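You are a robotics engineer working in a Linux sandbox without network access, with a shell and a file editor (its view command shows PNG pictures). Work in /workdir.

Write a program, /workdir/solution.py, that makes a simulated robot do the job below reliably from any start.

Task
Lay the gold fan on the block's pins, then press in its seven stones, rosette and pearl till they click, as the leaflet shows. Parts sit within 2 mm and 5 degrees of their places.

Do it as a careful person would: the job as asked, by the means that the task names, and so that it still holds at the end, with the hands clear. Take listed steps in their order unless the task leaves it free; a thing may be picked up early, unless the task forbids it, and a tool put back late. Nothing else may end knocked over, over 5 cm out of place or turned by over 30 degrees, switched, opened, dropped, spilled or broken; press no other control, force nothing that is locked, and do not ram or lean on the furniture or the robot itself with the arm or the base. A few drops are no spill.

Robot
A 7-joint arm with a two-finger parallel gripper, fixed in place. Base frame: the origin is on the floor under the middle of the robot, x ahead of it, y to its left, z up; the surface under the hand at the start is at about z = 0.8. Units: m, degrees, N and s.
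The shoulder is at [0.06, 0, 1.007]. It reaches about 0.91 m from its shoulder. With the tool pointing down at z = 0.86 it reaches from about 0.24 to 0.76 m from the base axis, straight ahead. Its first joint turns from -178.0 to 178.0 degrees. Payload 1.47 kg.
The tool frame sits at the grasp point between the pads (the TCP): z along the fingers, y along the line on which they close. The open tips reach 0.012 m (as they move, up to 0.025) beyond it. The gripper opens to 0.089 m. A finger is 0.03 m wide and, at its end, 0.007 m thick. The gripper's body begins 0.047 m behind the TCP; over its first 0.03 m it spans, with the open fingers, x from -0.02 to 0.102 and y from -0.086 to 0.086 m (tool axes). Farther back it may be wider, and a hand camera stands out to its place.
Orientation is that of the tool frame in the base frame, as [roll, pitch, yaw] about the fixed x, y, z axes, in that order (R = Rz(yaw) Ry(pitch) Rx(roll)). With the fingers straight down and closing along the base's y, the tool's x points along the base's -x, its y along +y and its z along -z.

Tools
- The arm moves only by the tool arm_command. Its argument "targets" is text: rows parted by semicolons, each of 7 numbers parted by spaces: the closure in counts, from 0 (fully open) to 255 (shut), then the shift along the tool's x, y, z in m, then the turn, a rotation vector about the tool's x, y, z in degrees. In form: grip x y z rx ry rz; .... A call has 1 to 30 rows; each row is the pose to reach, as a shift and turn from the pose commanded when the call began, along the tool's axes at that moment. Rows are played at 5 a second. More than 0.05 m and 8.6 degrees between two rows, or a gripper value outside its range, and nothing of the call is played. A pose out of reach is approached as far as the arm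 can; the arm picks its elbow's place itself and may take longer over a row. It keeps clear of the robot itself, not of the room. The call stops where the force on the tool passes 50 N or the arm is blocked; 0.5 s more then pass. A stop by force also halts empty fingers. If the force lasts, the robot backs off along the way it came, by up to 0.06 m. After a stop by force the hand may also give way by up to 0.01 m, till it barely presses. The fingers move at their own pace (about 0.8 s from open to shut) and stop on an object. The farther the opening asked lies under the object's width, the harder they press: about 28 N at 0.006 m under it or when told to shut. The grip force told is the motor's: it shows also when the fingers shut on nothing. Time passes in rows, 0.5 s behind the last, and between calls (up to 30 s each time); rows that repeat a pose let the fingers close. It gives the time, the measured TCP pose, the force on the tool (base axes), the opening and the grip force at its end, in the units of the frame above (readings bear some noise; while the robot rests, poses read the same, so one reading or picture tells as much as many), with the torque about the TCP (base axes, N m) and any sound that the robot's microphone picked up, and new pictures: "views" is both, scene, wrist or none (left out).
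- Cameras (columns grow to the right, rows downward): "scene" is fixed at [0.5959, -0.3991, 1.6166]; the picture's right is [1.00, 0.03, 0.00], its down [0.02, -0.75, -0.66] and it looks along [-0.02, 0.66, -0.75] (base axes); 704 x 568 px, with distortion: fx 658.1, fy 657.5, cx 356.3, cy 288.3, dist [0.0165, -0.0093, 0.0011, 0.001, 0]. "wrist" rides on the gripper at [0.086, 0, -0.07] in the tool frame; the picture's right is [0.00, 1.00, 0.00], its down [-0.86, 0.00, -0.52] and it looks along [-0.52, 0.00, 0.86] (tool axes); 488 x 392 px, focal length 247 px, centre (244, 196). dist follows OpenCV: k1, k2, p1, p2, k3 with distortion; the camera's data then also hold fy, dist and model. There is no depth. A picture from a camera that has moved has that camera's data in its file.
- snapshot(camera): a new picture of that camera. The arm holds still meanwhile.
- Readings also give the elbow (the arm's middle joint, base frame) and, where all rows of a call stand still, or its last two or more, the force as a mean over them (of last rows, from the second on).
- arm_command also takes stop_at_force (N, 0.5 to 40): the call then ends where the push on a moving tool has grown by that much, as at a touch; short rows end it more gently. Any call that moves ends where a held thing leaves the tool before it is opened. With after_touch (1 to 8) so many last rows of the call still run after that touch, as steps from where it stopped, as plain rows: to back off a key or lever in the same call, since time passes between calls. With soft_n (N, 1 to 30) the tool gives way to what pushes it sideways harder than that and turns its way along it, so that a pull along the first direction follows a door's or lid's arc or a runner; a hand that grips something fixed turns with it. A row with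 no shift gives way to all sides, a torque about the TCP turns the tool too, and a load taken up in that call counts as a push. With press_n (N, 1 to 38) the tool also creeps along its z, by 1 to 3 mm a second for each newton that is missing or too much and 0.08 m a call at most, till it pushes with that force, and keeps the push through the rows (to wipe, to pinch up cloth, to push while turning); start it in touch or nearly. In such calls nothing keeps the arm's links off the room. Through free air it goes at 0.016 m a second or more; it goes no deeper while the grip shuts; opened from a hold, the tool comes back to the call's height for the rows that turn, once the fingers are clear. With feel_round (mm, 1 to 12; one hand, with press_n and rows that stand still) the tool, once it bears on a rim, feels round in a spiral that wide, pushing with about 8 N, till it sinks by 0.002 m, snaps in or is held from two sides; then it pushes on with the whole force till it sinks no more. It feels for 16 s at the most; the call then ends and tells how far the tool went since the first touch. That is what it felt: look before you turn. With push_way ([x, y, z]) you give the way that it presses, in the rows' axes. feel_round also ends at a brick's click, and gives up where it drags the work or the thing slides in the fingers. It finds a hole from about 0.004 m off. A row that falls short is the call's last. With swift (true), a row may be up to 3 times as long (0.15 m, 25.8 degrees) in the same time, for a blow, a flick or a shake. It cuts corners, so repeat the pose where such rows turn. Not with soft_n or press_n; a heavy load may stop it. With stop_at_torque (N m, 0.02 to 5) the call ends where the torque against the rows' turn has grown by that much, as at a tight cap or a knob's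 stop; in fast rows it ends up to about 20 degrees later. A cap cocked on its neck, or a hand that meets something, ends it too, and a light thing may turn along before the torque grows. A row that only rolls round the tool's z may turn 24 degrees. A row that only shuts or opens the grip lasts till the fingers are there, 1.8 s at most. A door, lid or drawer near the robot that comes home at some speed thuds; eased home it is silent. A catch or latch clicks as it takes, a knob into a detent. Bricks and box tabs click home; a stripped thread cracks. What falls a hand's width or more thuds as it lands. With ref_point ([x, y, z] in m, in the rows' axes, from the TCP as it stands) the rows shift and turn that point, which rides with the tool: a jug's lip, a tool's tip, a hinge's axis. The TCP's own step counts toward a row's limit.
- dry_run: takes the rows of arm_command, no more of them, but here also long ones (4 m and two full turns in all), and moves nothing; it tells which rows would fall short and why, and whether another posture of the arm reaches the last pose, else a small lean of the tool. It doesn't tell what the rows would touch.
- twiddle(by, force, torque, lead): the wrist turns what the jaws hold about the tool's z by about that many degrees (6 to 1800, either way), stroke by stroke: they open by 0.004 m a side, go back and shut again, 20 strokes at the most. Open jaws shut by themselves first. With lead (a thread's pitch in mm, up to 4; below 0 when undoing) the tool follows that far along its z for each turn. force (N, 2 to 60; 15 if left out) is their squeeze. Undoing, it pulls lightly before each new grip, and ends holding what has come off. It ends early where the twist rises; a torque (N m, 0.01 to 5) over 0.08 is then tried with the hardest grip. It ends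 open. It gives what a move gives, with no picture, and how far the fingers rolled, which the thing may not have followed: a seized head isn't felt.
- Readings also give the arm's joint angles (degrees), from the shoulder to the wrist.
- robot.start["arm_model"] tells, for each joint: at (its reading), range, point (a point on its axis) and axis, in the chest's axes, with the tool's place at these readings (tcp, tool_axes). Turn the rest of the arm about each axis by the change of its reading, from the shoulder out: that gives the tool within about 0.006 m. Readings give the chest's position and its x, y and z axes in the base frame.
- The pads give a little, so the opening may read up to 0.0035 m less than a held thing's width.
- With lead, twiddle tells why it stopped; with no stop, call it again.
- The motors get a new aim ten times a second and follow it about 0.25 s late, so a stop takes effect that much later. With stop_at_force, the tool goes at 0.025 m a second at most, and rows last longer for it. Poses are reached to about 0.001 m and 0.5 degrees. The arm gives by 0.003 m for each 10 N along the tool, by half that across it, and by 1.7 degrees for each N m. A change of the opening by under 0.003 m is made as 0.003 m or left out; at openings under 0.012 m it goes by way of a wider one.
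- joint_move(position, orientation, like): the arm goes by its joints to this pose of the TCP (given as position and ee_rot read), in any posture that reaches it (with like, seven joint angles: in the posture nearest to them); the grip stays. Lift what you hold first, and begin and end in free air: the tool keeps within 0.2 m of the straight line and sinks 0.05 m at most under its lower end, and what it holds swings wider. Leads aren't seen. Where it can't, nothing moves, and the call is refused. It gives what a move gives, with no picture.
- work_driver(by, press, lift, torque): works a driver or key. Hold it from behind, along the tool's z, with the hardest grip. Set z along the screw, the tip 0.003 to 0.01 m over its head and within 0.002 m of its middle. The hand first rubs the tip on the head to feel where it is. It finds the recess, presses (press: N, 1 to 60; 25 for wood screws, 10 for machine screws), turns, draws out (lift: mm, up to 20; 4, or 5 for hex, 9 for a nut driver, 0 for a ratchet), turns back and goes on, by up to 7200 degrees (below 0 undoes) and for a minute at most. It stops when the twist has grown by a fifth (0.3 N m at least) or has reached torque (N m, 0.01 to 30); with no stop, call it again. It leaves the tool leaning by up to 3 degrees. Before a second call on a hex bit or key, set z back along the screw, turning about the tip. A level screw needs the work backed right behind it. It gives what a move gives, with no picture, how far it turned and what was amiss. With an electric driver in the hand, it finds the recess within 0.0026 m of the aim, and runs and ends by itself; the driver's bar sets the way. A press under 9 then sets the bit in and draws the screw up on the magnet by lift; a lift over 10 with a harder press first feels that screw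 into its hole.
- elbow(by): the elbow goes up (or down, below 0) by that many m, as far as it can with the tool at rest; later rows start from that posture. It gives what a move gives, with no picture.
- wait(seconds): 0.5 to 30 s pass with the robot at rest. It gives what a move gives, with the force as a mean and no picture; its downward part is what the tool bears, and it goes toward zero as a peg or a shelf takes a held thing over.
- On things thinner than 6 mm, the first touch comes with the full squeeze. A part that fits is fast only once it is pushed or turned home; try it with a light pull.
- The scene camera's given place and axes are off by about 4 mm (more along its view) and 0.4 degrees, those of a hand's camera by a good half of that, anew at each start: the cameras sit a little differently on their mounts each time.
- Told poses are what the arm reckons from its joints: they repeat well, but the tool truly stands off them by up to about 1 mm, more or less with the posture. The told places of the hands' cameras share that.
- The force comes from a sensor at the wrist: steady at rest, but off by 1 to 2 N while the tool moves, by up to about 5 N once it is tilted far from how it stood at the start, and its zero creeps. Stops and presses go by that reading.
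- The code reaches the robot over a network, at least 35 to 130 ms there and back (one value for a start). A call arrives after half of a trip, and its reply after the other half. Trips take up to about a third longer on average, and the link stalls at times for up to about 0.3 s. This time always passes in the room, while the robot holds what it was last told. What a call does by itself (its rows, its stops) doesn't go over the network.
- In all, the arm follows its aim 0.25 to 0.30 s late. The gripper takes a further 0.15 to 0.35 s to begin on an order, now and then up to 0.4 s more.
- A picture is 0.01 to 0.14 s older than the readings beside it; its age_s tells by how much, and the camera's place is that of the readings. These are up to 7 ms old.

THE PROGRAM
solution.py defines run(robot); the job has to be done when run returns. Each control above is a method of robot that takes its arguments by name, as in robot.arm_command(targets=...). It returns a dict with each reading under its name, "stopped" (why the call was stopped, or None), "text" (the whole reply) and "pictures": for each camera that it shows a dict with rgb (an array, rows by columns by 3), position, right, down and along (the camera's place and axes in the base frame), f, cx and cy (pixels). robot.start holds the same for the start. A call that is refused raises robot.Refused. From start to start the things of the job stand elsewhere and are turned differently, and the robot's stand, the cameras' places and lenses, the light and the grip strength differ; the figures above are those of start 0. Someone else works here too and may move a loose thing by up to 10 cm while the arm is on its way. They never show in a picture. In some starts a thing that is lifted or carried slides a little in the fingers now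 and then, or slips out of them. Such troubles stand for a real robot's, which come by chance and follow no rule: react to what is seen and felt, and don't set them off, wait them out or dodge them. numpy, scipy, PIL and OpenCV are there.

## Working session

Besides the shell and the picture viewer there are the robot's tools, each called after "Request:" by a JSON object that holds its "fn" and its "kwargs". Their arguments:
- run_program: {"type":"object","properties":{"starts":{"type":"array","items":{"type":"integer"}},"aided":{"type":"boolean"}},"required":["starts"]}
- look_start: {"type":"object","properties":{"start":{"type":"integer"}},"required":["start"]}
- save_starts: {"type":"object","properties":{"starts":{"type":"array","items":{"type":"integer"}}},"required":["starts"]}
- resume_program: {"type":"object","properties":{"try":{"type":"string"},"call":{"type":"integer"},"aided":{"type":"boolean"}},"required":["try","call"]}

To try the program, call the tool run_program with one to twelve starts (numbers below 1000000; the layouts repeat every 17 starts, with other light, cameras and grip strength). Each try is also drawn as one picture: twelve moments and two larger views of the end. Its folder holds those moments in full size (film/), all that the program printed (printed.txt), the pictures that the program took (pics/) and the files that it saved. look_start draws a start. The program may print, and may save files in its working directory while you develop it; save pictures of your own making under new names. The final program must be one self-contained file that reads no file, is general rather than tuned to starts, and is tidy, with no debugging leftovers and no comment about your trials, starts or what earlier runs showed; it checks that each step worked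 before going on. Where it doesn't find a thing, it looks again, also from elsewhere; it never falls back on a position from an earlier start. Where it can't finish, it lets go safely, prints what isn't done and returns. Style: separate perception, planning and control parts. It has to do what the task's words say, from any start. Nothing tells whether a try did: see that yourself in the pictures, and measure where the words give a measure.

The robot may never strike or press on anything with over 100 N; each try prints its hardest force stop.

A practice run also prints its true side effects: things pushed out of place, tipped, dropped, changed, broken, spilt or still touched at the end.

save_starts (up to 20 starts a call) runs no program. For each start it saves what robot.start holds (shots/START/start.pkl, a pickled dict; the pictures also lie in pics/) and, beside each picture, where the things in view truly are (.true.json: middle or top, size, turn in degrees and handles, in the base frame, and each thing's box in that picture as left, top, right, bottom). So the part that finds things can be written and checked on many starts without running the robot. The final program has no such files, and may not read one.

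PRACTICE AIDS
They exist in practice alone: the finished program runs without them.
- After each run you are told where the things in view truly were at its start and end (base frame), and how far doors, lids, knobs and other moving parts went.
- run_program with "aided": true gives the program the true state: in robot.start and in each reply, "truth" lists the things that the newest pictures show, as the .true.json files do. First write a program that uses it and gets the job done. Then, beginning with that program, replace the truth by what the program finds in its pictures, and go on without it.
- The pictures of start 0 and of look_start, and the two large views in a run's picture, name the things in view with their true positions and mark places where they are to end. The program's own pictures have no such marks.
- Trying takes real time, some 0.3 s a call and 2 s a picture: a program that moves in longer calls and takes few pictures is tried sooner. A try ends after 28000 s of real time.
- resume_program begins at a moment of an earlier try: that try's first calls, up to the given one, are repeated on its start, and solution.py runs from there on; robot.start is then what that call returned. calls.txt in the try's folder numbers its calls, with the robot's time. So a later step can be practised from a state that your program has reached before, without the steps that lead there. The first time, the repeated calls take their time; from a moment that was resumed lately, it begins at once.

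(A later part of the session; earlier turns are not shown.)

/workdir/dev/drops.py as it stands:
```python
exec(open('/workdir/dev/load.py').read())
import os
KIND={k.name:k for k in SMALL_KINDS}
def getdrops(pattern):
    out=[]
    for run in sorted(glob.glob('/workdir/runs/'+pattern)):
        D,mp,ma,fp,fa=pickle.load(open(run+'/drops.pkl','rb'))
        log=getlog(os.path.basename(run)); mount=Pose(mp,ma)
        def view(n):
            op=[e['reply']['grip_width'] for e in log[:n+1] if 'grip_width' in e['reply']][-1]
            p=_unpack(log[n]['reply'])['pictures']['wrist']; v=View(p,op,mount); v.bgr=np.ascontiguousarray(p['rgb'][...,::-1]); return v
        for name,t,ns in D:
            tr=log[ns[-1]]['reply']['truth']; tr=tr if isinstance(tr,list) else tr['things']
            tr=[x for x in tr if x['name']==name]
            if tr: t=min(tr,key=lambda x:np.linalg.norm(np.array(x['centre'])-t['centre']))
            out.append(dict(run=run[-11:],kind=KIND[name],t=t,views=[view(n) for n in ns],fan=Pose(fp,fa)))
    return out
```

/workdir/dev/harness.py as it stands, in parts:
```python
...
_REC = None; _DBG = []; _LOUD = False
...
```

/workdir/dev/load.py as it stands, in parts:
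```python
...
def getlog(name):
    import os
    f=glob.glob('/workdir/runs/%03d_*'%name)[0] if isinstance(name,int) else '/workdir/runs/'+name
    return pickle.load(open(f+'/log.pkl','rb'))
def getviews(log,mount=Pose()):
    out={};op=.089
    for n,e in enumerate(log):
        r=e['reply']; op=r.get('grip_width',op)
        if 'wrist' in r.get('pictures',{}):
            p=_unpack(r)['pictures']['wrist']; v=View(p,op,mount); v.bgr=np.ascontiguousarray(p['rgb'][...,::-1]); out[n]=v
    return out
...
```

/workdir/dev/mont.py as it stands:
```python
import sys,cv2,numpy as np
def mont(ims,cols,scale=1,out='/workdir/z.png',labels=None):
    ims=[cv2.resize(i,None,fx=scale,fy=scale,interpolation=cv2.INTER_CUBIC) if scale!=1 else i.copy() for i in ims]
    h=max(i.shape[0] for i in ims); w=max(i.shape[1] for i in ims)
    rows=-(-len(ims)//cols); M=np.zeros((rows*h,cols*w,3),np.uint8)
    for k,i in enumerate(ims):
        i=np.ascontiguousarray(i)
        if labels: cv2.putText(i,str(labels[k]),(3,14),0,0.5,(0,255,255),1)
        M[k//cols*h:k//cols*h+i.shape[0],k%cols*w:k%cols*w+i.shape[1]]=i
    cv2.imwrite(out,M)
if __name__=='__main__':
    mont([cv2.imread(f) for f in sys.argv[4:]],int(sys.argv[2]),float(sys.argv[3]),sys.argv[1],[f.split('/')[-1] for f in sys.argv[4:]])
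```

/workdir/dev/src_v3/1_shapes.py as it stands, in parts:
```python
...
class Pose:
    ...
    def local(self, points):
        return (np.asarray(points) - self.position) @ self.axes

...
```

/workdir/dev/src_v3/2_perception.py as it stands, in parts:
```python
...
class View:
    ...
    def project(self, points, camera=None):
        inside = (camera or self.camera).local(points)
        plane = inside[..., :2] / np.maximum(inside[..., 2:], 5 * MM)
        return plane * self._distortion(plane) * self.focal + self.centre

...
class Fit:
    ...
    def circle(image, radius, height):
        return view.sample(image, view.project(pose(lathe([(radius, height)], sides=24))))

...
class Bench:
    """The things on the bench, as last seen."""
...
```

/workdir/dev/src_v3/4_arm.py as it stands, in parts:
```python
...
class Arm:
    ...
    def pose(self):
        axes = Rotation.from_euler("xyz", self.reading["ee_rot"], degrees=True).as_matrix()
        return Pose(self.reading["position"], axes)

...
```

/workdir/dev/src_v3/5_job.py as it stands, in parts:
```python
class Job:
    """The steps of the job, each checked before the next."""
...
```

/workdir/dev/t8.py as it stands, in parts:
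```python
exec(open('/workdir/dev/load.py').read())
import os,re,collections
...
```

Request:
{"fn": "run_program", "kwargs": {"starts": [47,48,49,50,51,52,53,54], "aided": true}}

```text
start 47: the program ran to its end; ended at 171 s after 92 calls; force stops 0; side effects: none; picture: runs/026_start47/film.png
truly, at the start (base frame, m): fan setting middle [0.341, 0.481, 0.807], turned 173.0 degrees; green stone middle [0.519, 0.316, 0.81], turned -95.0 degrees; blue stone middle [0.408, 0.302, 0.807], turned 157.0 degrees; purple stone middle [0.553, 0.286, 0.811], turned -14.0 degrees; red stone middle [0.698, 0.139, 0.808], turned -112.0 degrees; purple stone middle [0.632, 0.139, 0.808], turned 156.0 degrees; blue stone middle [0.657, 0.223, 0.807], turned 49.0 degrees; green stone middle [0.452, 0.367, 0.81], turned -113.0 degrees; rosette middle [0.522, 0.209, 0.806], turned -122.0 degrees; pearl middle [0.404, 0.36, 0.808], turned 176.0 degrees
truly, at the end (base frame, m): fan setting middle [0.437, 0.566, 0.827], turned -45.0 degrees; green stone middle [0.519, 0.316, 0.81], turned -95.0 degrees; blue stone middle [0.408, 0.302, 0.807], turned 157.0 degrees; purple stone middle [0.469, 0.567, 0.831], turned 67.0 degrees; red stone middle [0.457, 0.585, 0.831], turned -55.0 degrees; purple stone middle [0.423, 0.569, 0.832], turned -151.0 degrees; blue stone middle [0.657, 0.223, 0.807], turned 49.0 degrees; green stone middle [0.452, 0.367, 0.81], turned -113.0 degrees; rosette middle [0.522, 0.209, 0.806], turned -122.0 degrees; pearl middle [0.404, 0.36, 0.808], turned 176.0 degrees; leaflet middle [0.709, 0.407, 0.933], turned -46.0 degrees; pouring funnel middle [0.103, 0.812, 0.893], turned -45.0 degrees
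truly, parts that move: left low cupboard door turns from 0 (shut) to 108 (open) degrees: 0 at the start, 0 to 0 on the way, 0 at the end; right low cupboard door turns from 0 (shut) to 108 (open) degrees: 0 at the start, 0 to 0 on the way, 0 at the end
Trouble: test drop of purple stone.
Trouble: there is no clear way.
Trouble: there is no clear way.
Trouble: there is no clear way.
Trouble: there is no clear way.
Trouble: there is no clear way.
Trouble: there is no clear way.
Trouble: there is no clear way.
Trouble: there is no clear way.
Trouble: there is no clear way.
Not done: purple stone, blue stone, blue stone, green stone, green stone, rosette, pearl.
[('fan', 0), ('gre', 0), ('blu', 0), ('pur', 0), ('red', 0), ('pur', 90), ('blu', 0), ('gre', 0), ('ros', 0), ('pea', 16), ('lea', 0), ('cla', 0)]

start 48: the program ran to its end; ended at 526 s after 294 calls; force stops 0; side effects: none; picture: runs/026_start48/film.png
truly, at the start (base frame, m): fan setting middle [0.285, 0.336, 0.807], turned -155.0 degrees; green stone middle [0.518, 0.123, 0.81], turned -39.0 degrees; blue stone middle [0.744, -0.02, 0.807], turned -77.0 degrees; purple stone middle [0.658, -0.01, 0.808], turned 58.0 degrees; red stone middle [0.484, 0.047, 0.808], turned 89.0 degrees; purple stone middle [0.533, 0.007, 0.808], turned -159.0 degrees; blue stone middle [0.591, 0.042, 0.81], turned 26.0 degrees; green stone middle [0.374, 0.292, 0.807], turned 120.0 degrees; rosette middle [0.471, 0.229, 0.808], turned -1.0 degrees; pearl middle [0.582, -0.053, 0.807], turned -147.0 degrees; leaflet middle [0.724, 0.193, 0.933], turned -45.0 degrees
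truly, at the end (base frame, m): fan setting middle [0.438, 0.353, 0.827], turned -45.0 degrees; green stone middle [0.467, 0.313, 0.83], turned 12.0 degrees; blue stone middle [0.418, 0.388, 0.83], turned 106.0 degrees; purple stone middle [0.439, 0.384, 0.831], turned -161.0 degrees; red stone middle [0.457, 0.373, 0.831], turned -165.0 degrees; purple stone middle [0.469, 0.355, 0.831], turned -36.0 degrees; blue stone middle [0.473, 0.333, 0.83], turned 119.0 degrees; green stone middle [0.432, 0.287, 0.827], turned -122.0 degrees; rosette middle [0.471, 0.229, 0.808], turned -1.0 degrees; pearl middle [0.582, -0.053, 0.807], turned -147.0 degrees; leaflet middle [0.724, 0.193, 0.933], turned -45.0 degrees
truly, parts that move: left low cupboard door turns from 0 (shut) to 108 (open) degrees: 0 at the start, 0 to 0 on the way, 0 at the end; right low cupboard door turns from 0 (shut) to 108 (open) degrees: 0 at the start, 0 to 0 on the way, 0 at the end
Trouble: test drop of fan.
Trouble: test drop of purple stone.
Trouble: test drop of green stone.
Trouble: the green stone is not where it was.
Trouble: the green stone is not where it was.
Trouble: the green stone is not where it was.
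Trouble: the green stone is not where it was.
Trouble: the green stone is not where it was.
Trouble: the green stone is not where it was.
Trouble: the green stone is not where it was.
Trouble: the green stone is not where it was.
Trouble: the green stone is not where it was.
Trouble: the green stone is not where it was.
Not done: green stone, rosette, pearl.
[('fan', 0), ('gre', 0), ('blu', 0), ('pur', 0), ('red', 0), ('pur', 0), ('blu', 0), ('gre', 90), ('ros', 7), ('pea', 0), ('lea', 0)]

start 49: the program ran to its end; ended at 715 s after 294 calls; force stops 0; side effects: none; picture: runs/026_start49/film.png
truly, at the start (base frame, m): fan setting middle [0.282, 0.428, 0.807], turned 126.0 degrees; green stone middle [0.59, 0.097, 0.807], turned 119.0 degrees; blue stone middle [0.365, 0.218, 0.807], turned 75.0 degrees; purple stone middle [0.638, 0.124, 0.808], turned -73.0 degrees; red stone middle [0.42, 0.324, 0.811], turned 58.0 degrees; purple stone middle [0.621, 0.179, 0.808], turned 2.0 degrees; blue stone middle [0.421, 0.174, 0.807], turned -34.0 degrees; green stone middle [0.509, 0.277, 0.81], turned -133.0 degrees; rosette middle [0.352, 0.338, 0.806], turned 57.0 degrees; pearl middle [0.469, 0.268, 0.81], turned 172.0 degrees
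truly, at the end (base frame, m): fan setting middle [0.367, 0.494, 0.827], turned -45.0 degrees; green stone middle [0.59, 0.097, 0.807], turned 119.0 degrees; blue stone middle [0.439, 0.406, 0.807], turned -154.0 degrees; purple stone middle [0.368, 0.526, 0.831], turned 79.0 degrees; red stone middle [0.386, 0.514, 0.831], turned 147.0 degrees; purple stone middle [0.398, 0.496, 0.831], turned -32.0 degrees; blue stone middle [0.401, 0.474, 0.83], turned 29.0 degrees; green stone middle [0.509, 0.277, 0.81], turned -133.0 degrees; rosette middle [0.352, 0.338, 0.806], turned 57.0 degrees; pearl middle [0.469, 0.268, 0.81], turned 172.0 degrees; leaflet middle [0.64, 0.351, 0.933], turned -46.0 degrees
truly, parts that move: left low cupboard door turns from 0 (shut) to 108 (open) degrees: 0 at the start, 0 to 0 on the way, 0 at the end; right low cupboard door turns from 0 (shut) to 108 (open) degrees: 0 at the start, 0 to 0 on the way, 0 at the end
Trouble: test drop of fan.
Trouble: the red stone is not where it was.
Trouble: test drop of purple stone.
Trouble: test drop of blue stone.
Trouble: the fingers met something over the blue stone.
Trouble: the fingers met something over the blue stone.
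Trouble: the fingers met something over the blue stone.
Trouble: the fingers met something over the blue stone.
Trouble: the fingers met something over the blue stone.
Trouble: the fingers met something over the blue stone.
Trouble: the fingers met something over the blue stone.
Trouble: the fingers met something over the blue stone.
Trouble: the fingers met something over the blue stone.
Trouble: the fingers met something over the blue stone.
Not done: blue stone, green stone, green stone, rosette, pearl.
[('fan', 0), ('gre', 0), ('blu', 0), ('pur', 0), ('red', 0), ('pur', 0), ('blu', 0), ('gre', 0), ('ros', 0), ('pea', 0), ('lea', 0)]

start 50: the program ran to its end; ended at 513 s after 296 calls; force stops 0; side effects: none; picture: runs/026_start50/film.png
truly, at the start (base frame, m): fan setting middle [0.232, 0.404, 0.807], turned -17.0 degrees; green stone middle [0.48, 0.181, 0.81], turned 117.0 degrees; blue stone middle [0.433, 0.12, 0.809], turned -7.0 degrees; purple stone middle [0.62, 0.012, 0.808], turned -7.0 degrees; red stone middle [0.618, 0.072, 0.808], turned -57.0 degrees; purple stone middle [0.375, 0.294, 0.808], turned 18.0 degrees; blue stone middle [0.527, 0.08, 0.81], turned 142.0 degrees; green stone middle [0.468, 0.253, 0.81], turned -137.0 degrees; rosette middle [0.427, 0.201, 0.809], turned -117.0 degrees; pearl middle [0.426, 0.264, 0.81], turned 83.0 degrees; leaflet middle [0.653, 0.264, 0.933], turned -45.0 degrees
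truly, at the end (base frame, m): fan setting middle [0.367, 0.423, 0.827], turned -45.0 degrees; green stone middle [0.396, 0.383, 0.83], turned 160.0 degrees; blue stone middle [0.347, 0.458, 0.83], turned 100.0 degrees; purple stone middle [0.368, 0.455, 0.831], turned 139.0 degrees; red stone middle [0.386, 0.443, 0.831], turned 66.0 degrees; purple stone middle [0.398, 0.425, 0.831], turned 100.0 degrees; blue stone middle [0.401, 0.404, 0.83], turned -130.0 degrees; green stone middle [0.459, 0.313, 0.807], turned 44.0 degrees; rosette middle [0.427, 0.201, 0.809], turned -117.0 degrees; pearl middle [0.426, 0.264, 0.81], turned 83.0 degrees; leaflet middle [0.653, 0.264, 0.933], turned -45.0 degrees
truly, parts that move: left low cupboard door turns from 0 (shut) to 108 (open) degrees: 0 at the start, 0 to 0 on the way, 0 at the end; right low cupboard door turns from 0 (shut) to 108 (open) degrees: 0 at the start, 0 to 0 on the way, 0 at the end
Trouble: test drop of fan.
Trouble: test drop of blue stone.
Trouble: test drop of blue stone.
Trouble: test drop of green stone.
Trouble: the green stone is not where it was.
Trouble: the green stone is not where it was.
Trouble: the green stone is not where it was.
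Trouble: the green stone is not where it was.
Trouble: the green stone is not where it was.
Trouble: the green stone is not where it was.
Trouble: the green stone is not where it was.
Trouble: the green stone is not where it was.
Trouble: the green stone is not where it was.
Trouble: the green stone is not where it was.
Not done: green stone, rosette, pearl.
[('fan', 0), ('gre', 0), ('blu', 0), ('pur', 0), ('red', 0), ('pur', 0), ('blu', 0), ('gre', 90), ('ros', 0), ('pea', 0), ('lea', 0)]

start 51: the program ran to its end; ended at 592 s after 334 calls; force stops 0; side effects: none; picture: runs/026_start51/film.png
truly, at the start (base frame, m): fan setting middle [0.453, 0.337, 0.807], turned 142.0 degrees; green stone middle [0.533, 0.274, 0.807], turned 145.0 degrees; blue stone middle [0.71, 0.008, 0.809], turned 30.0 degrees; purple stone middle [0.526, 0.164, 0.808], turned 24.0 degrees; red stone middle [0.547, 0.24, 0.808], turned 131.0 degrees; purple stone middle [0.668, 0.07, 0.811], turned 106.0 degrees; blue stone middle [0.702, 0.145, 0.81], turned 46.0 degrees; green stone middle [0.734, -0.03, 0.807], turned -108.0 degrees; rosette middle [0.727, 0.081, 0.809], turned 105.0 degrees; pearl middle [0.663, 0.16, 0.81], turned -28.0 degrees
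truly, at the end (base frame, m): fan setting middle [0.543, 0.388, 0.827], turned -45.0 degrees; green stone middle [0.449, 0.345, 0.807], turned -118.0 degrees; blue stone middle [0.524, 0.423, 0.83], turned 54.0 degrees; purple stone middle [0.575, 0.39, 0.831], turned 130.0 degrees; red stone middle [0.563, 0.408, 0.831], turned 170.0 degrees; purple stone middle [0.545, 0.42, 0.831], turned 67.0 degrees; blue stone middle [0.578, 0.368, 0.83], turned 57.0 degrees; green stone middle [0.573, 0.347, 0.83], turned -44.0 degrees; rosette middle [0.727, 0.081, 0.809], turned 105.0 degrees; pearl middle [0.663, 0.16, 0.81], turned -28.0 degrees; leaflet middle [0.83, 0.229, 0.933], turned -45.0 degrees
truly, parts that move: left low cupboard door turns from 0 (shut) to 108 (open) degrees: 0 at the start, 0 to 0 on the way, 0 at the end; right low cupboard door turns from 0 (shut) to 108 (open) degrees: 0 at the start, 0 to 0 on the way, 0 at the end
Trouble: test drop of blue stone.
Trouble: test drop of blue stone.
Trouble: test drop of green stone.
Trouble: the green stone is not where it was.
Trouble: the green stone is not where it was.
Trouble: the green stone is not where it was.
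Trouble: the green stone is not where it was.
Trouble: the green stone is not where it was.
Trouble: the green stone is not where it was.
Trouble: the green stone is not where it was.
Trouble: the green stone is not where it was.
Trouble: the green stone is not where it was.
Trouble: the green stone is not where it was.
Not done: green stone, rosette, pearl.
[('fan', 0), ('gre', 90), ('blu', 0), ('pur', 0), ('red', 0), ('pur', 0), ('blu', 0), ('gre', 0), ('ros', 0), ('pea', 0), ('lea', 0)]

start 52: the program ran to its end; ended at 565 s after 324 calls; force stops 0; side effects: none; picture: runs/026_start52/film.png
truly, at the start (base frame, m): fan setting middle [0.431, 0.565, 0.807], turned -23.0 degrees; green stone middle [0.695, 0.033, 0.807], turned -55.0 degrees; blue stone middle [0.434, 0.338, 0.807], turned 33.0 degrees; purple stone middle [0.695, 0.22, 0.811], turned -36.0 degrees; red stone middle [0.746, 0.056, 0.808], turned -33.0 degrees; purple stone middle [0.681, 0.269, 0.808], turned 4.0 degrees; blue stone middle [0.527, 0.354, 0.807], turned 8.0 degrees; green stone middle [0.624, 0.294, 0.81], turned 49.0 degrees; rosette middle [0.81, 0.069, 0.806], turned -60.0 degrees; pearl middle [0.607, 0.26, 0.81], turned 68.0 degrees
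truly, at the end (base frame, m): fan setting middle [0.544, 0.458, 0.827], turned -45.0 degrees; green stone middle [0.503, 0.488, 0.83], turned -25.0 degrees; blue stone middle [0.579, 0.438, 0.83], turned 83.0 degrees; purple stone middle [0.545, 0.49, 0.831], turned -54.0 degrees; red stone middle [0.564, 0.478, 0.831], turned 127.0 degrees; purple stone middle [0.575, 0.46, 0.831], turned -128.0 degrees; blue stone middle [0.524, 0.493, 0.83], turned -27.0 degrees; green stone middle [0.573, 0.418, 0.83], turned 134.0 degrees; rosette middle [0.527, 0.441, 0.834], turned -14.0 degrees; pearl middle [0.527, 0.441, 0.844], turned 17.0 degrees; leaflet middle [0.83, 0.299, 0.933], turned -45.0 degrees; clamp nut middle [0.276, 0.749, 0.877], turned -45.0 degrees; pouring funnel middle [0.209, 0.706, 0.893], turned -45.0 degrees
truly, parts that move: left low cupboard door turns from 0 (shut) to 108 (open) degrees: 0 at the start, 0 to 0 on the way, 0 at the end; right low cupboard door turns from 0 (shut) to 108 (open) degrees: 0 at the start, 0 to 0 on the way, 0 at the end
Trouble: test drop of red stone.
Trouble: test drop of purple stone.
Trouble: test drop of blue stone.
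Trouble: test drop of blue stone.
Done: the fan lies on its pins and all nine parts are pressed home.
[('fan', 0), ('gre', 0), ('blu', 0), ('pur', 0), ('red', 0), ('pur', 0), ('blu', 0), ('gre', 0), ('ros', 0), ('pea', 0), ('lea', 0), ('pou', 0)]

start 53: the program ran to its end; ended at 661 s after 354 calls; force stops 0; side effects: none; picture: runs/026_start53/film.png
truly, at the start (base frame, m): fan setting middle [0.327, 0.51, 0.807], turned 89.0 degrees; green stone middle [0.535, 0.321, 0.81], turned -71.0 degrees; blue stone middle [0.555, 0.352, 0.81], turned 131.0 degrees; purple stone middle [0.683, 0.1, 0.808], turned -78.0 degrees; red stone middle [0.742, 0.094, 0.808], turned 73.0 degrees; purple stone middle [0.539, 0.181, 0.808], turned 141.0 degrees; blue stone middle [0.714, 0.135, 0.807], turned -43.0 degrees; green stone middle [0.444, 0.418, 0.807], turned 149.0 degrees; rosette middle [0.39, 0.369, 0.806], turned 140.0 degrees; pearl middle [0.509, 0.249, 0.807], turned 124.0 degrees
truly, at the end (base frame, m): fan setting middle [0.473, 0.529, 0.827], turned -45.0 degrees; green stone middle [0.535, 0.321, 0.81], turned -71.0 degrees; blue stone middle [0.508, 0.509, 0.83], turned -39.0 degrees; purple stone middle [0.475, 0.56, 0.831], turned 72.0 degrees; red stone middle [0.493, 0.549, 0.831], turned -111.0 degrees; purple stone middle [0.505, 0.531, 0.831], turned -114.0 degrees; blue stone middle [0.572, 0.433, 0.808], turned 31.0 degrees; green stone middle [0.444, 0.418, 0.807], turned 149.0 degrees; rosette middle [0.39, 0.369, 0.806], turned 140.0 degrees; pearl middle [0.509, 0.249, 0.807], turned 124.0 degrees; pouring funnel middle [0.138, 0.777, 0.893], turned -45.0 degrees; clamp nut middle [0.205, 0.82,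 0.877], turned -45.0 degrees; mould table middle [-0.003, 0.76, 0.907], turned -45.0 degrees
truly, parts that move: left low cupboard door turns from 0 (shut) to 108 (open) degrees: 0 at the start, 0 to 0 on the way, 0 at the end; right low cupboard door turns from 0 (shut) to 108 (open) degrees: 0 at the start, 0 to 0 on the way, 0 at the end
Trouble: test drop of red stone.
Trouble: the red stone is not where it was.
Trouble: test drop of purple stone.
Trouble: test drop of blue stone.
Trouble: no blue stone is to be seen.
Trouble: no blue stone is to be seen.
Trouble: no blue stone is to be seen.
Trouble: no blue stone is to be seen.
Trouble: no blue stone is to be seen.
Trouble: no blue stone is to be seen.
Trouble: no blue stone is to be seen.
Trouble: no blue stone is to be seen.
Trouble: no blue stone is to be seen.
Not done: blue stone, green stone, green stone, rosette, pearl.
[('fan', 0), ('gre', 0), ('blu', 0), ('pur', 0), ('red', 0), ('pur', 0), ('blu', 90), ('gre', 0), ('ros', 0), ('pea', 0), ('pou', 0), ('cla', 0), ('mou', 0)]

start 54: the program ran to its end; ended at 763 s after 398 calls; force stops 0; side effects: none; picture: runs/026_start54/film.png
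truly, at the start (base frame, m): fan setting middle [0.347, 0.493, 0.807], turned 100.0 degrees; green stone middle [0.45, 0.301, 0.807], turned -149.0 degrees; blue stone middle [0.779, 0.104, 0.807], turned 2.0 degrees; purple stone middle [0.577, 0.268, 0.811], turned 162.0 degrees; red stone middle [0.669, 0.219, 0.811], turned 32.0 degrees; purple stone middle [0.515, 0.367, 0.808], turned 5.0 degrees; blue stone middle [0.485, 0.393, 0.807], turned 127.0 degrees; green stone middle [0.404, 0.397, 0.807], turned -50.0 degrees; rosette middle [0.561, 0.321, 0.809], turned -84.0 degrees; pearl middle [0.542, 0.193, 0.807], turned 116.0 degrees
truly, at the end (base frame, m): fan setting middle [0.509, 0.494, 0.827], turned -45.0 degrees; green stone middle [0.464, 0.479, 0.827], turned -166.0 degrees; blue stone middle [0.489, 0.529, 0.83], turned -13.0 degrees; purple stone middle [0.51, 0.525, 0.831], turned -83.0 degrees; red stone middle [0.528, 0.513, 0.831], turned -72.0 degrees; purple stone middle [0.54, 0.495, 0.831], turned -7.0 degrees; blue stone middle [0.543, 0.474, 0.83], turned -177.0 degrees; green stone middle [0.538, 0.453, 0.83], turned -37.0 degrees; rosette middle [0.561, 0.321, 0.809], turned -84.0 degrees; pearl middle [0.542, 0.193, 0.807], turned 116.0 degrees; leaflet middle [0.789, 0.34, 0.933], turned -46.0 degrees
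truly, parts that move: left low cupboard door turns from 0 (shut) to 108 (open) degrees: 0 at the start, 0 to 0 on the way, 0 at the end; right low cupboard door turns from 0 (shut) to 108 (open) degrees: 0 at the start, 0 to 0 on the way, 0 at the end
Trouble: test drop of red stone.
Trouble: the fingers met something over the red stone.
Trouble: test drop of purple stone.
Trouble: the purple stone is not where it was.
Trouble: test drop of purple stone.
Trouble: the purple stone is not where it was.
Trouble: test drop of green stone.
Trouble: the green stone is not where it was.
Trouble: the green stone is not where it was.
Trouble: the green stone is not where it was.
Trouble: the green stone is not where it was.
Trouble: the green stone is not where it was.
Trouble: the green stone is not where it was.
Trouble: the green stone is not where it was.
Trouble: the green stone is not where it was.
Trouble: the green stone is not where it was.
Not done: green stone, rosette, pearl.
[('fan', 0), ('gre', 0), ('blu', 0), ('pur', 0), ('red', 0), ('pur', 0), ('blu', 0), ('gre', 0), ('ros', 0), ('pea', 0), ('lea', 0)]
```

```bash
cd /workdir; for s in 47 48 49 50; do echo == $s; awk '/DROP/{n=NR} {a[NR]=$0} END{for(i=n;i<=NR&&i<n+26;i++)print substr(a[i],1,170)}' runs/026_start$s/dbg.txt; done
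```

```text
== 47
[88] DROP purple stone [443.   581.57 858.83] [-7.26 40.49 38.83]
[88] trouble test drop of purple stone
[90] trouble there is no clear way
[90] trouble there is no clear way
[90] trouble there is no clear way
[90] trouble there is no clear way
[90] trouble there is no clear way
[90] trouble there is no clear way
[90] trouble there is no clear way
[90] trouble there is no clear way
[90] trouble there is no clear way
== 48
[223] DROP green stone [467.35 312.45 849.17] [49.85 16.29 29.17]
[223] trouble test drop of green stone
[228] green stone 1 [517.67 122.61 803.     0.     0.  ] 0.76 45 level 803.0
[230] green stone 2 [517.64 122.51 803.     0.     0.  ] 0.82 92 level 803.0
[230] grasp [512.88 120.97 833.08  18.   180.  ] 25.0 True [ 5.   -0.   22.28]
[238] held [ 4.68 -0.   30.23] -> [ 4.25  0.12 30.  ] 0.1 0.54 14
[238] fan [-0.4  -0.39  0.32] 0.01 0.92 207
[240] high 0.31 [0.6, 0.5, 0.8]
[241] pressed [ 0.44 -0.02 -0.06] 1 [0.4, 0.4, 0.2] stopped in row 10: the force o
[246] trouble the green stone is not where it was
[252] trouble the green stone is not where it was
[257] trouble the green stone is not where it was
[262] trouble the green stone is not where it was
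[267] trouble the green stone is not where it was
[272] trouble the green stone is not where it was
[277] trouble the green stone is not where it was
[282] trouble the green stone is not where it was
[287] trouble the green stone is not where it was
[292] trouble the green stone is not where it was
== 49
[181] DROP blue stone [401.54 467.01 854.28] [43.81 28.45 34.28]
[181] trouble test drop of blue stone
[188] blue stone 1 [421.37 174.4  800.     0.     0.  ] 0.9 60 level 800.0
[190] blue stone 2 [421.45 174.35 800.     0.     0.  ] 0.94 119 level 800.0
[190] grasp [414.14 171.1  830.1   24.   180.  ] 27.0 True [ 8.   0.  22.3]
[199] held [ 7.55  0.   29.76] -> [ 7.38 -0.08 29.6 ] 0.13 0.88 28
[199] fan [-0.24  0.07  0.09] -0.17 0.9 181
[201] high 0.22 [-0.1, 0.0, 0.3]
[202] pressed [-0.43 -0.81 -0.5 ] 1 [0.8, 0.1, -0.1] stopped in row 11: the force o
[207] blue stone 1 [438.72 406.39 800.     0.     0.  ] 0.81 54 level 800.0
[209] blue stone 2 [438.66 406.31 800.     0.     0.  ] 0.68 80 level 800.0
[209] grasp [434.22 402.31 831.7   42.   147.  ] 27.0 False [-8.  -0.  23.3]
[211] trouble the fingers met something over the blue stone
[216] blue stone 1 [438.87 406.5  800.     0.     0.  ] 0.74 49 level 800.0
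[218] blue stone 2 [438.9  406.43 800.     0.     0.  ] 0.75 88 level 800.0
[218] grasp [434.45 402.43 831.7   42.   147.  ] 27.0 False [-8.  -0.  23.3]
[220] trouble the fingers met something over the blue stone
[225] blue stone 1 [438.67 406.45 800.     0.     0.  ] 0.77 51 level 800.0
[227] blue stone 2 [438.71 406.4  800.     0.     0.  ] 0.7 82 level 800.0
[227] grasp [434.27 402.4  831.7   42.   147.  ] 27.0 False [-8.  -0.  23.3]
[229] trouble the fingers met something over the blue stone
[234] blue stone 1 [438.6  406.44 800.     0.     0.  ] 0.81 54 level 800.0
[236] blue stone 2 [438.64 406.36 800.     0.     0.  ] 0.72 84 level 800.0
[236] grasp [434.2  402.35 831.7   42.   147.  ] 27.0 False [-8.  -0.  23.3]
[238] trouble the fingers met something over the blue stone
[243] blue stone 1 [438.79 406.35 800.     0.     0.  ] 0.75 50 level 800.0
== 50
[227] DROP green stone [395.53 381.83 926.84] [ 50.01  14.82 106.84]
[227] trouble test drop of green stone
[230] green stone 1 [479.35 181.04 803.     0.     0.  ] 0.76 45 level 803.0
[232] green stone 2 [479.22 181.03 803.     0.     0.  ] 0.85 95 level 803.0
[232] grasp [474.65 178.99 833.08  24.   180.  ] 25.0 True [ 5.    0.   22.28]
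[241] held [ 5.7   0.   29.97] -> [ 5.47 -0.06 29.89] 0.11 0.85 22
[241] fan [-0.07 -0.35  0.15] -0.16 0.94 189
[243] high -0.01 [0.0, -0.7, 0.9]
[244] pressed [ 0.57  0.48 -2.39] 1 [0.1, -1.0, 0.5] stopped in row 11: the force o
[249] trouble the green stone is not where it was
[254] trouble the green stone is not where it was
[259] trouble the green stone is not where it was
[264] trouble the green stone is not where it was
[269] trouble the green stone is not where it was
[274] trouble the green stone is not where it was
[279] trouble the green stone is not where it was
[284] trouble the green stone is not where it was
[289] trouble the green stone is not where it was
[294] trouble the green stone is not where it was
```

```bash
cd /workdir; for s in 51 53 54; do echo == $s; awk '/DROP/{n=NR} {a[NR]=$0} END{for(i=n;i<=NR&&i<n+18;i++)print substr(a[i],1,170)}' runs/026_start$s/dbg.txt; done; cat dev/load.py dev/replay.py dev/caps.py dev/ed.py
```

```text
== 51
[263] DROP green stone [571.66 348.04 854.27] [49.24 15.67 34.27]
[263] trouble test drop of green stone
[268] green stone 1 [733.42 -29.6  800.     0.     0.  ] 0.95 55 level 800.0
[270] green stone 2 [733.41 -29.51 800.     0.     0.  ] 0.96 106 level 800.0
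[270] grasp [728.41 -29.51 830.08   0.   180.  ] 25.0 True [ 5.    0.   22.28]
[279] held [ 5.43 -0.   30.06] -> [ 5.43 -0.05 30.12] 0.1 0.62 16
[279] fan [0.06 0.26 0.22] 0.11 0.92 179
[281] high 0.18 [-0.2, -0.1, 0.8]
[282] pressed [ 0.73 -0.55 -0.44] 1 [-0.2, -0.1, 0.3] stopped in row 12: the force o
[287] trouble the green stone is not where it was
[292] trouble the green stone is not where it was
[297] trouble the green stone is not where it was
[302] trouble the green stone is not where it was
[307] trouble the green stone is not where it was
[312] trouble the green stone is not where it was
[317] trouble the green stone is not where it was
[322] trouble the green stone is not where it was
[327] trouble the green stone is not where it was
== 53
[164] DROP blue stone [471.98 533.7  897.59] [-3.78 26.82 77.59]
[164] trouble test drop of blue stone
[184] trouble no blue stone is to be seen
[205] trouble no blue stone is to be seen
[226] trouble no blue stone is to be seen
[247] trouble no blue stone is to be seen
[268] trouble no blue stone is to be seen
[289] trouble no blue stone is to be seen
[310] trouble no blue stone is to be seen
[331] trouble no blue stone is to be seen
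[352] trouble no blue stone is to be seen
== 54
[351] DROP green stone [466.56 503.22 849.42] [-35.82   0.34  29.42]
[351] trouble test drop of green stone
[356] trouble the green stone is not where it was
[361] trouble the green stone is not where it was
[366] trouble the green stone is not where it was
[371] trouble the green stone is not where it was
[376] trouble the green stone is not where it was
[381] trouble the green stone is not where it was
[386] trouble the green stone is not where it was
[391] trouble the green stone is not where it was
[396] trouble the green stone is not where it was
import glob,pickle,json,sys,numpy as np,cv2
sys.path.insert(0,'/workdir/dev')
from mont import mont
np.set_printoptions(suppress=True,linewidth=200,precision=2)
exec(''.join(open(f).read() for f in sorted(glob.glob('/workdir/src/[1-9]_*.py'))))
_RESUME=None
exec(open('/workdir/dev/harness.py').read())
def getlog(name):
    import os
    f=glob.glob('/workdir/runs/%03d_*'%name)[0] if isinstance(name,int) else '/workdir/runs/'+name
    return pickle.load(open(f+'/log.pkl','rb'))
def getviews(log,mount=Pose()):
    out={};op=.089
    for n,e in enumerate(log):
        r=e['reply']; op=r.get('grip_width',op)
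        if 'wrist' in r.get('pictures',{}):
            p=_unpack(r)['pictures']['wrist']; v=View(p,op,mount); v.bgr=np.ascontiguousarray(p['rgb'][...,::-1]); out[n]=v
    return out
def P(p): return np.r_[p.position*1000, p.yaw, p.tilt]
def crop(v,pt,half=40,scale=4,over=()):
    c=v.project(np.array(pt)); M=np.array([[scale,0,half*scale-c[0]*scale+ (scale-1)/2],[0,scale,half*scale-c[1]*scale+(scale-1)/2]])
    im=cv2.warpAffine(v.bgr,M,(2*half*scale,2*half*scale),flags=cv2.INTER_CUBIC)
    for px,col in over:
        for q in px:
            x,y=(q-c)*scale+half*scale-.5
            if 0<=x<im.shape[1]-1 and 0<=y<im.shape[0]-1: im[int(round(y)),int(round(x))]=col
    return im
"""replay.py run_folder [job.py] : offline replay of a recorded run through the current code"""
import sys,glob
sys.path.insert(0,'/workdir/dev')
src=''.join(open(f).read() for f in sorted(glob.glob('/workdir/src/[1-9]_*.py')))
if len(sys.argv)>2: src+=open(sys.argv[2]).read()
src+='\n_RESUME=(%r,10**9)\n'%(glob.glob('/workdir/runs/%s*'%sys.argv[1])[0]+'/log.pkl')+open('/workdir/dev/harness.py').read()
open('/tmp/replayed.py','w').write(src)
exec(compile(src,'/tmp/replayed.py','exec'))
try: run(None)
except SystemExit as e: print(e)
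exec(open('/workdir/dev/drops.py').read())
KIND['fan']=FAN
def getcaps(pattern,dedupe=True):
    out=[]
    for run in sorted(glob.glob('/workdir/runs/'+pattern)):
        if not os.path.exists(run+'/caps.pkl'): continue
        C=pickle.load(open(run+'/caps.pkl','rb')); log=getlog(os.path.basename(run)); seen=[]
        for c in C:
            if len(c['ns'])<2: continue
            mount=Pose(*c['mount']); k=KIND[c['kind']]
            tr=[x for n in c['ns'] for x in log[n]['reply'].get('truth',[]) if x['name'].startswith(k.name)]
            if not tr: continue
            t=min(tr,key=lambda x:np.linalg.norm(np.array(x['centre'])-c['res'][0]))
            key=(k.name,t['tilt'],np.array(t['centre']))
            if dedupe and sum(s[0]==key[0] and s[1]==key[1] and np.linalg.norm(s[2]-key[2])<.004 for s in seen)>=2: continue
            seen.append(key)
            def view(n):
                op=[e['reply']['grip_width'] for e in log[:n+1] if 'grip_width' in e['reply']][-1]
                p=_unpack(log[n]['reply'])['pictures']['wrist']; v=View(p,op,mount); v.bgr=np.ascontiguousarray(p['rgb'][...,::-1]); return v
            b=Bench(Pose(*c['block'])); b.mat=c['mat'] and Pose(*c['mat']); b.seated=[Part(KIND[a],Pose(*p)) for a,p in c['seated']]
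            out.append(dict(run=run[-11:],ns=c['ns'],kind=k,t=t,views=[view(n) for n in c['ns']],bench=b,guess=Pose(*c['guess']),res=Pose(*c['res'])))
    return out
def olddrops():
    out=[]
    for d in getdrops('020_*'):
        k,t,fan=d['kind'],d['t'],d['fan']
        b=Bench(Pose.flat(fan.position,fan.yaw)); b.seated=[Part(FAN,fan)]
        if .8015<t['foot_top_z'][0]<.81 or (t['tilt']==90 and .802<t['centre'][2]-k.radius<.81): b.mat=Pose((*t['centre'][:2],.803))
        out.append(dict(d,bench=b,ns=[]))
    return out
def sub(f,a,b):
    s=open(f).read(); assert s.count(a)==1,(f,a,s.count(a)); open(f,'w').write(s.replace(a,b))
def between(f,a,b,new):
    s=open(f).read(); i=s.index(a); j=s.index(b,i); open(f,'w').write(s[:i]+new+s[j:])
S,Pe,Pl,A,J=['/workdir/src/%s.py'%n for n in ('1_shapes','2_perception','3_planning','4_arm','5_job')]
```

```bash
cd /workdir; cat > dev/v1.py <<'E'
exec(open('/workdir/dev/load.py').read())
# usage: v1.py run n1,n2.. name   -> crop around true places of a kind
ims=[]
for a in sys.argv[1:]:
    run,ns,name=a.split(':')
    log=getlog(run); V=getviews(log)
    for n in map(int,ns.split(',')):
        n=max(k for k in V if k<=n)
        v=V[n]; im=cv2.resize(v.bgr,None,fx=1.3,fy=1.3,interpolation=cv2.INTER_CUBIC)
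        for t in log[n]['reply'].get('truth',[]):
            if t['name'].startswith(name):
                c=v.project(np.array(t['centre']))*1.3; cv2.circle(im,tuple(int(x) for x in c),26,(0,0,255),1); print(run,n,t['name'],t['centre'],t['tilt'])
        cv2.putText(im,'%s %d'%(run[-2:],n),(5,20),0,.6,(0,0,255),2); ims.append(im)
while len(ims)%3: ims.append(ims[0]*0)
cv2.imwrite('/workdir/z.png',np.vstack([np.hstack(ims[i:i+3]) for i in range(0,len(ims),3)]))
E
OMP_NUM_THREADS=1 python3 dev/v1.py 026_start48:246,252:gre 026_start50:249,254:gre 026_start51:287:gre 026_start54:356:gre
```

```text
026_start48 246 green stone [0.467, 0.313, 0.83] 0
026_start48 246 green stone [0.432, 0.287, 0.827] 90
026_start48 252 green stone [0.467, 0.313, 0.83] 0
026_start48 252 green stone [0.432, 0.287, 0.827] 90
026_start50 249 green stone [0.396, 0.383, 0.83] 0
026_start50 249 green stone [0.459, 0.313, 0.807] 90
026_start50 254 green stone [0.396, 0.383, 0.83] 0
026_start50 254 green stone [0.459, 0.313, 0.807] 90
026_start51 287 green stone [0.449, 0.345, 0.807] 90
026_start51 287 green stone [0.573, 0.347, 0.83] 0
026_start54 356 green stone [0.464, 0.479, 0.827] 0
026_start54 356 green stone [0.538, 0.453, 0.83] 0
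```

View /workdir/z.png

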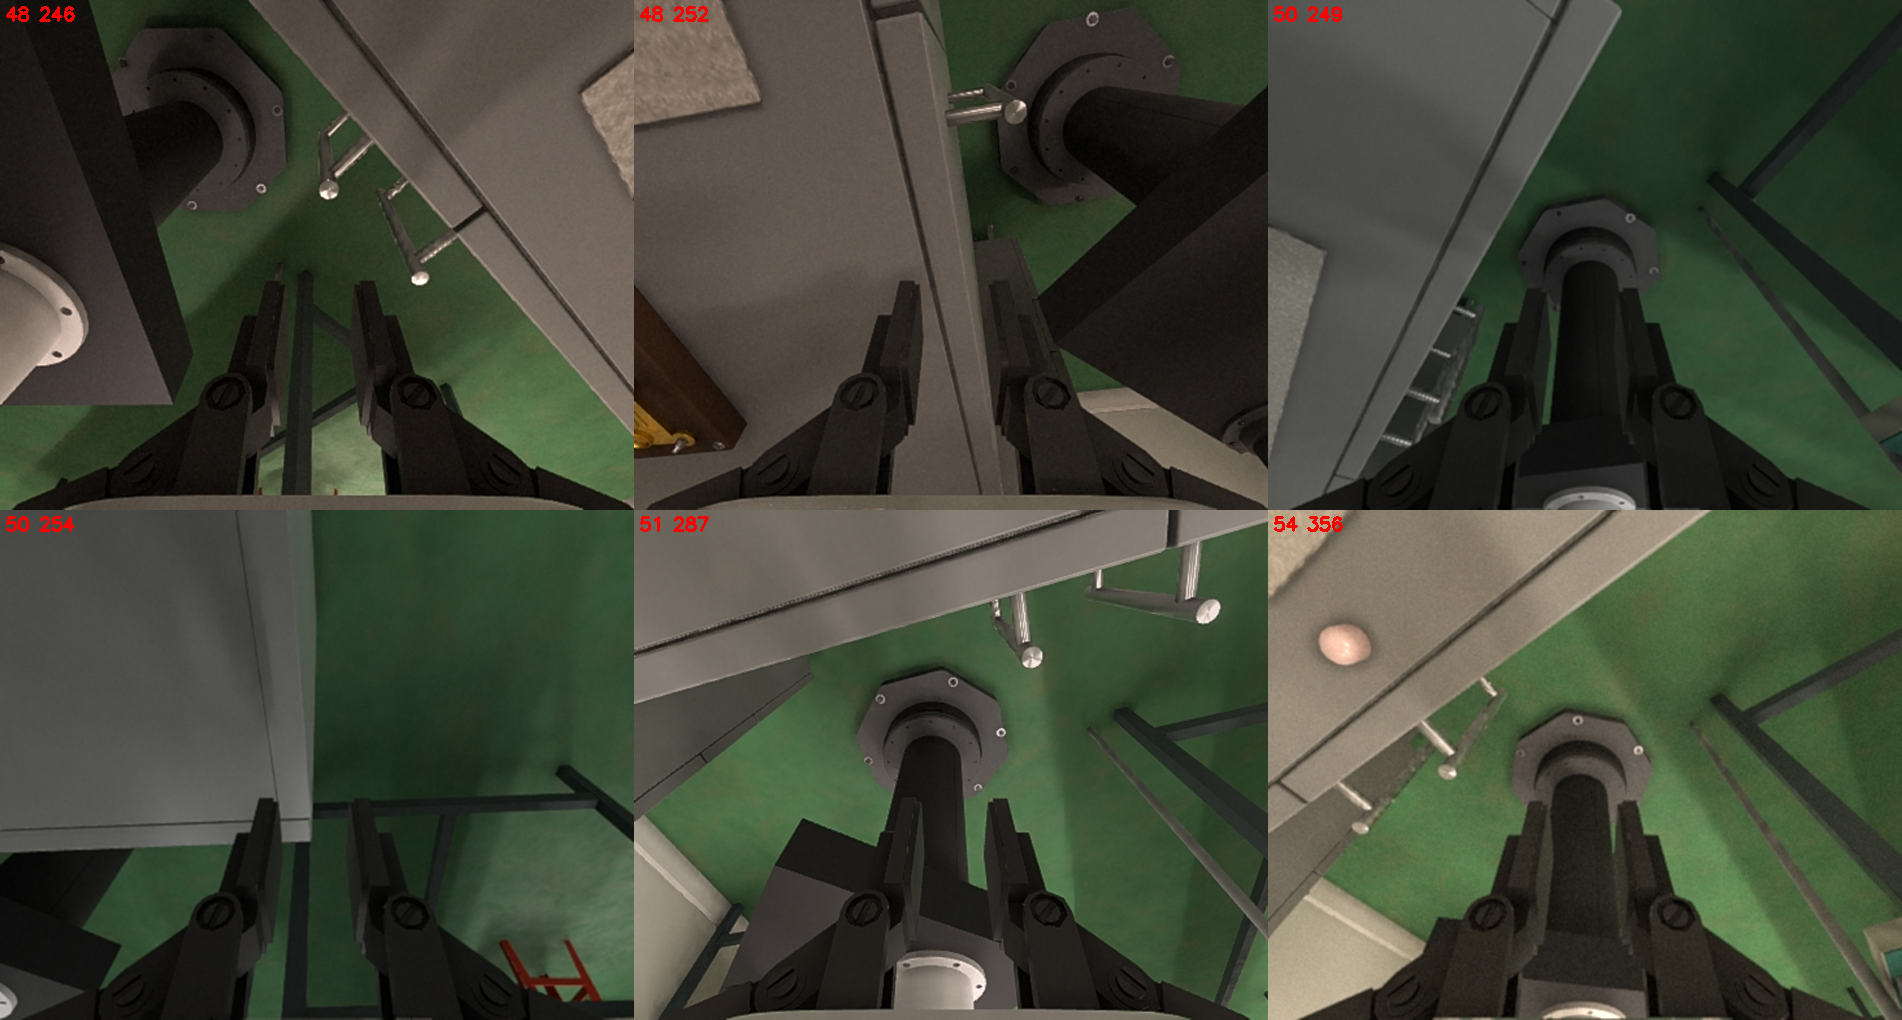

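```bash
cd /workdir; cat > dev/job8.py <<'E'
exec(open('/workdir/dev/job7.py').read())
_note=Bench.note
def _my_note(self,view):
    before=list(self.loose); r=_note(self,view)
    for p in r:
        if p not in before and _REC and len(_REC.log)>20: print('   NEW',len(_REC.log)-1,p.kind.name,np.round(self.frame.local(p.pose.position)*1000),round(p.trust,2),round(p.distance,2))
    return r
Bench.note=_my_note
_seek=Job.seek
def _my_seek(self,kind):
    p=_seek(self,kind); print('   SEEK',len(_REC.log)-1,kind.name,[(np.round(self.bench.frame.local(q.pose.position)*1000)[:2].tolist(),round(float(q.trust),2),q is p) for q in self.bench.loose if q.kind is kind]); return p
Job.seek=_my_seek
E
(OMP_NUM_THREADS=1 python3 dev/replay.py 026_start48 dev/job8.py | grep -E "NEW|SEEK.*green|DROP|trouble" > /tmp/a48 &  OMP_NUM_THREADS=1 python3 dev/replay.py 026_start54 dev/job8.py | grep -E "NEW|SEEK.*green|DROP|trouble" > /tmp/a54; wait); cut -c1-220 /tmp/a48 | head -60; echo; cut -c1-220 /tmp/a54 | head -50
```

```text
[28] DROP fan [421.03 335.71 851.77] [ 0.58  0.22 31.77]
[28] trouble test drop of fan
   NEW 37 green stone [ 252. -206.  -20.] 0.25 0.41
   NEW 108 green stone [542. -74. -20.] 0.28 0.15
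[117] DROP purple stone [457.44 348.35 860.  ] [17.55 34.83 40.  ]
[117] trouble test drop of purple stone
   NEW 121 purple stone [40. 36.  4.] 0.82 0.23
   NEW 140 green stone [  48. -209.  -20.] 0.65 0.2
   NEW 157 green stone [ 217. -214.  -20.] 0.17 0.3
   NEW 195 green stone [ 511. -212.  -20.] 0.15 0.27
   SEEK 210 green stone [([-3.0, -65.0], 2.0, True), ([219.0, -83.0], 2.0, False), ([48.0, -209.0], 0.65, False), ([511.0, -212.0], 0.15, False)]
   NEW 213 green stone [  96. -206.  -20.] 0.34 0.23
   NEW 215 green stone [ 186. -203.  -20.] 0.22 0.31
[223] DROP green stone [467.35 312.45 849.17] [49.85 16.29 29.17]
[223] trouble test drop of green stone
   SEEK 225 green stone [([219.0, -83.0], 2.0, True), ([48.0, -209.0], 0.65, False), ([511.0, -212.0], 0.15, False), ([96.0, -206.0], 0.34, False), ([186.0, -203.0], 0.22, False)]
   NEW 230 green stone [ 176. -212.  -20.] 0.41 0.25
   SEEK 243 green stone [([48.0, -209.0], 0.65, True), ([511.0, -212.0], 0.15, False), ([96.0, -206.0], 0.34, False), ([186.0, -203.0], 0.22, False), ([176.0, -212.0], 0.41, False)]
   NEW 246 green stone [ 109. -211.  -20.] 0.63 0.16
   NEW 246 green stone [ 124. -213.  -20.] 0.32 0.16
   NEW 246 green stone [  67. -212.  -20.] 0.25 0.14
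[246] trouble the green stone is not where it was
   SEEK 248 green stone [([511.0, -212.0], 0.15, False), ([96.0, -206.0], 0.11, False), ([176.0, -212.0], 0.14, False), ([109.0, -211.0], 0.63, True), ([124.0, -213.0], 0.32, False), ([67.0, -212.0], 0.25, False)]
[252] trouble the green stone is not where it was
   SEEK 254 green stone [([511.0, -212.0], 0.15, True), ([176.0, -212.0], 0.14, False), ([124.0, -213.0], 0.11, False)]
[257] trouble the green stone is not where it was
   SEEK 259 green stone [([176.0, -212.0], 0.14, True), ([124.0, -213.0], 0.11, False)]
[262] trouble the green stone is not where it was
   SEEK 264 green stone [([135.0, -212.0], 0.42, True)]
   NEW 267 green stone [ 163. -212.  -20.] 0.14 0.14
[267] trouble the green stone is not where it was
   SEEK 269 green stone [([163.0, -212.0], 0.14, True)]
   NEW 272 green stone [ 129. -211.  -20.] 0.66 0.15
[272] trouble the green stone is not where it was
   SEEK 274 green stone [([129.0, -211.0], 0.66, True)]
   NEW 277 green stone [ 161. -212.  -20.] 0.22 0.14
[277] trouble the green stone is not where it was
   SEEK 279 green stone [([161.0, -212.0], 0.22, True)]
   NEW 282 green stone [ 128. -211.  -20.] 0.64 0.15
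[282] trouble the green stone is not where it was
   SEEK 284 green stone [([128.0, -211.0], 0.64, True)]
   NEW 287 green stone [ 160. -211.  -20.] 0.26 0.14
[287] trouble the green stone is not where it was
   SEEK 289 green stone [([160.0, -211.0], 0.26, True)]
   NEW 292 green stone [ 128. -211.  -20.] 0.62 0.14
[292] trouble the green stone is not where it was

   NEW 21 green stone [ -96. -202.  -20.] 0.13 0.23
[48] DROP red stone [580.49 402.88 942.74] [115.74   9.19 122.74]
[48] trouble test drop of red stone
   NEW 50 red stone [193.   7. -20.] 0.74 0.27
[57] trouble the fingers met something over the red stone
[109] DROP purple stone [539.87 492.15 853.89] [24.06 44.05 33.89]
[109] trouble test drop of purple stone
   NEW 113 purple stone [35. 20.  4.] 0.49 0.23
   NEW 116 green stone [ 184. -207.  -20.] 0.36 0.33
   NEW 118 green stone [ 104. -204.  -20.] 0.2 0.32
[118] trouble the purple stone is not where it was
   NEW 122 purple stone [35. 21.  4.] 0.65 0.24
   NEW 127 green stone [ 147. -210.  -20.] 0.34 0.38
[170] DROP purple stone [553.96 359.76 836.31] [127.22 -40.11  16.31]
[170] trouble test drop of purple stone
   NEW 174 purple stone [125. -42. -17.] 0.6 0.24
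   NEW 177 green stone [ 233. -210.  -20.] 0.4 0.26
[179] trouble the purple stone is not where it was
   NEW 183 purple stone [125. -42. -17.] 0.6 0.24
   NEW 186 green stone [ 233. -210.  -20.] 0.42 0.26
   NEW 204 green stone [  50. -206.  -20.] 0.14 0.25
   NEW 219 green stone [ 228. -206.  -20.] 0.13 0.24
   NEW 223 green stone [  52. -209.  -20.] 0.49 0.23
   NEW 223 green stone [  37. -211.  -20.] 0.46 0.24
   NEW 240 green stone [ 100. -212.  -20.] 0.25 0.22
   NEW 255 green stone [ 192. -206.  -20.] 0.27 0.24
   NEW 255 green stone [ 159. -206.  -20.] 0.21 0.23
   NEW 273 green stone [  68. -211.  -20.] 0.6 0.26
   NEW 289 green stone [ 320. -212.  -20.] 0.57 0.27
   SEEK 320 green stone [([-6.0, -118.0], 2.0, True), ([95.0, -154.0], 2.0, False), ([100.0, -212.0], 0.25, False), ([68.0, -211.0], 0.6, False), ([320.0, -212.0], 0.57, False)]
   SEEK 338 green stone [([95.0, -154.0], 2.0, True), ([68.0, -211.0], 0.2, False), ([320.0, -212.0], 0.57, False)]
[351] DROP green stone [466.56 503.22 849.42] [-35.82   0.34  29.42]
[351] trouble test drop of green stone
   SEEK 353 green stone [([320.0, -212.0], 0.57, True)]
   NEW 356 green stone [ 261. -211.  -20.] 0.58 0.16
   NEW 356 green stone [ 246. -213.  -20.] 0.39 0.16
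[356] trouble the green stone is not where it was
   SEEK 358 green stone [([261.0, -211.0], 0.58, True), ([246.0, -213.0], 0.39, False)]
[361] trouble the green stone is not where it was
   SEEK 363 green stone [([246.0, -213.0], 0.13, True)]
   NEW 366 green stone [ 218. -212.  -20.] 0.54 0.14
   NEW 366 green stone [ 180. -211.  -20.] 0.44 0.16
   NEW 366 green stone [ 166. -214.  -20.] 0.4 0.17
[366] trouble the green stone is not where it was
   SEEK 368 green stone [([218.0, -212.0], 0.54, True), ([180.0, -211.0], 0.44, False), ([166.0, -214.0], 0.4, False)]
   NEW 371 green stone [ 147. -212.  -20.] 0.36 0.16
[371] trouble the green stone is not where it was
   SEEK 373 green stone [([180.0, -211.0], 0.15, False), ([161.0, -210.0], 0.86, True), ([147.0, -212.0], 0.36, False)]
[376] trouble the green stone is not where it was
   SEEK 378 green stone [([147.0, -212.0], 0.12, True)]
```

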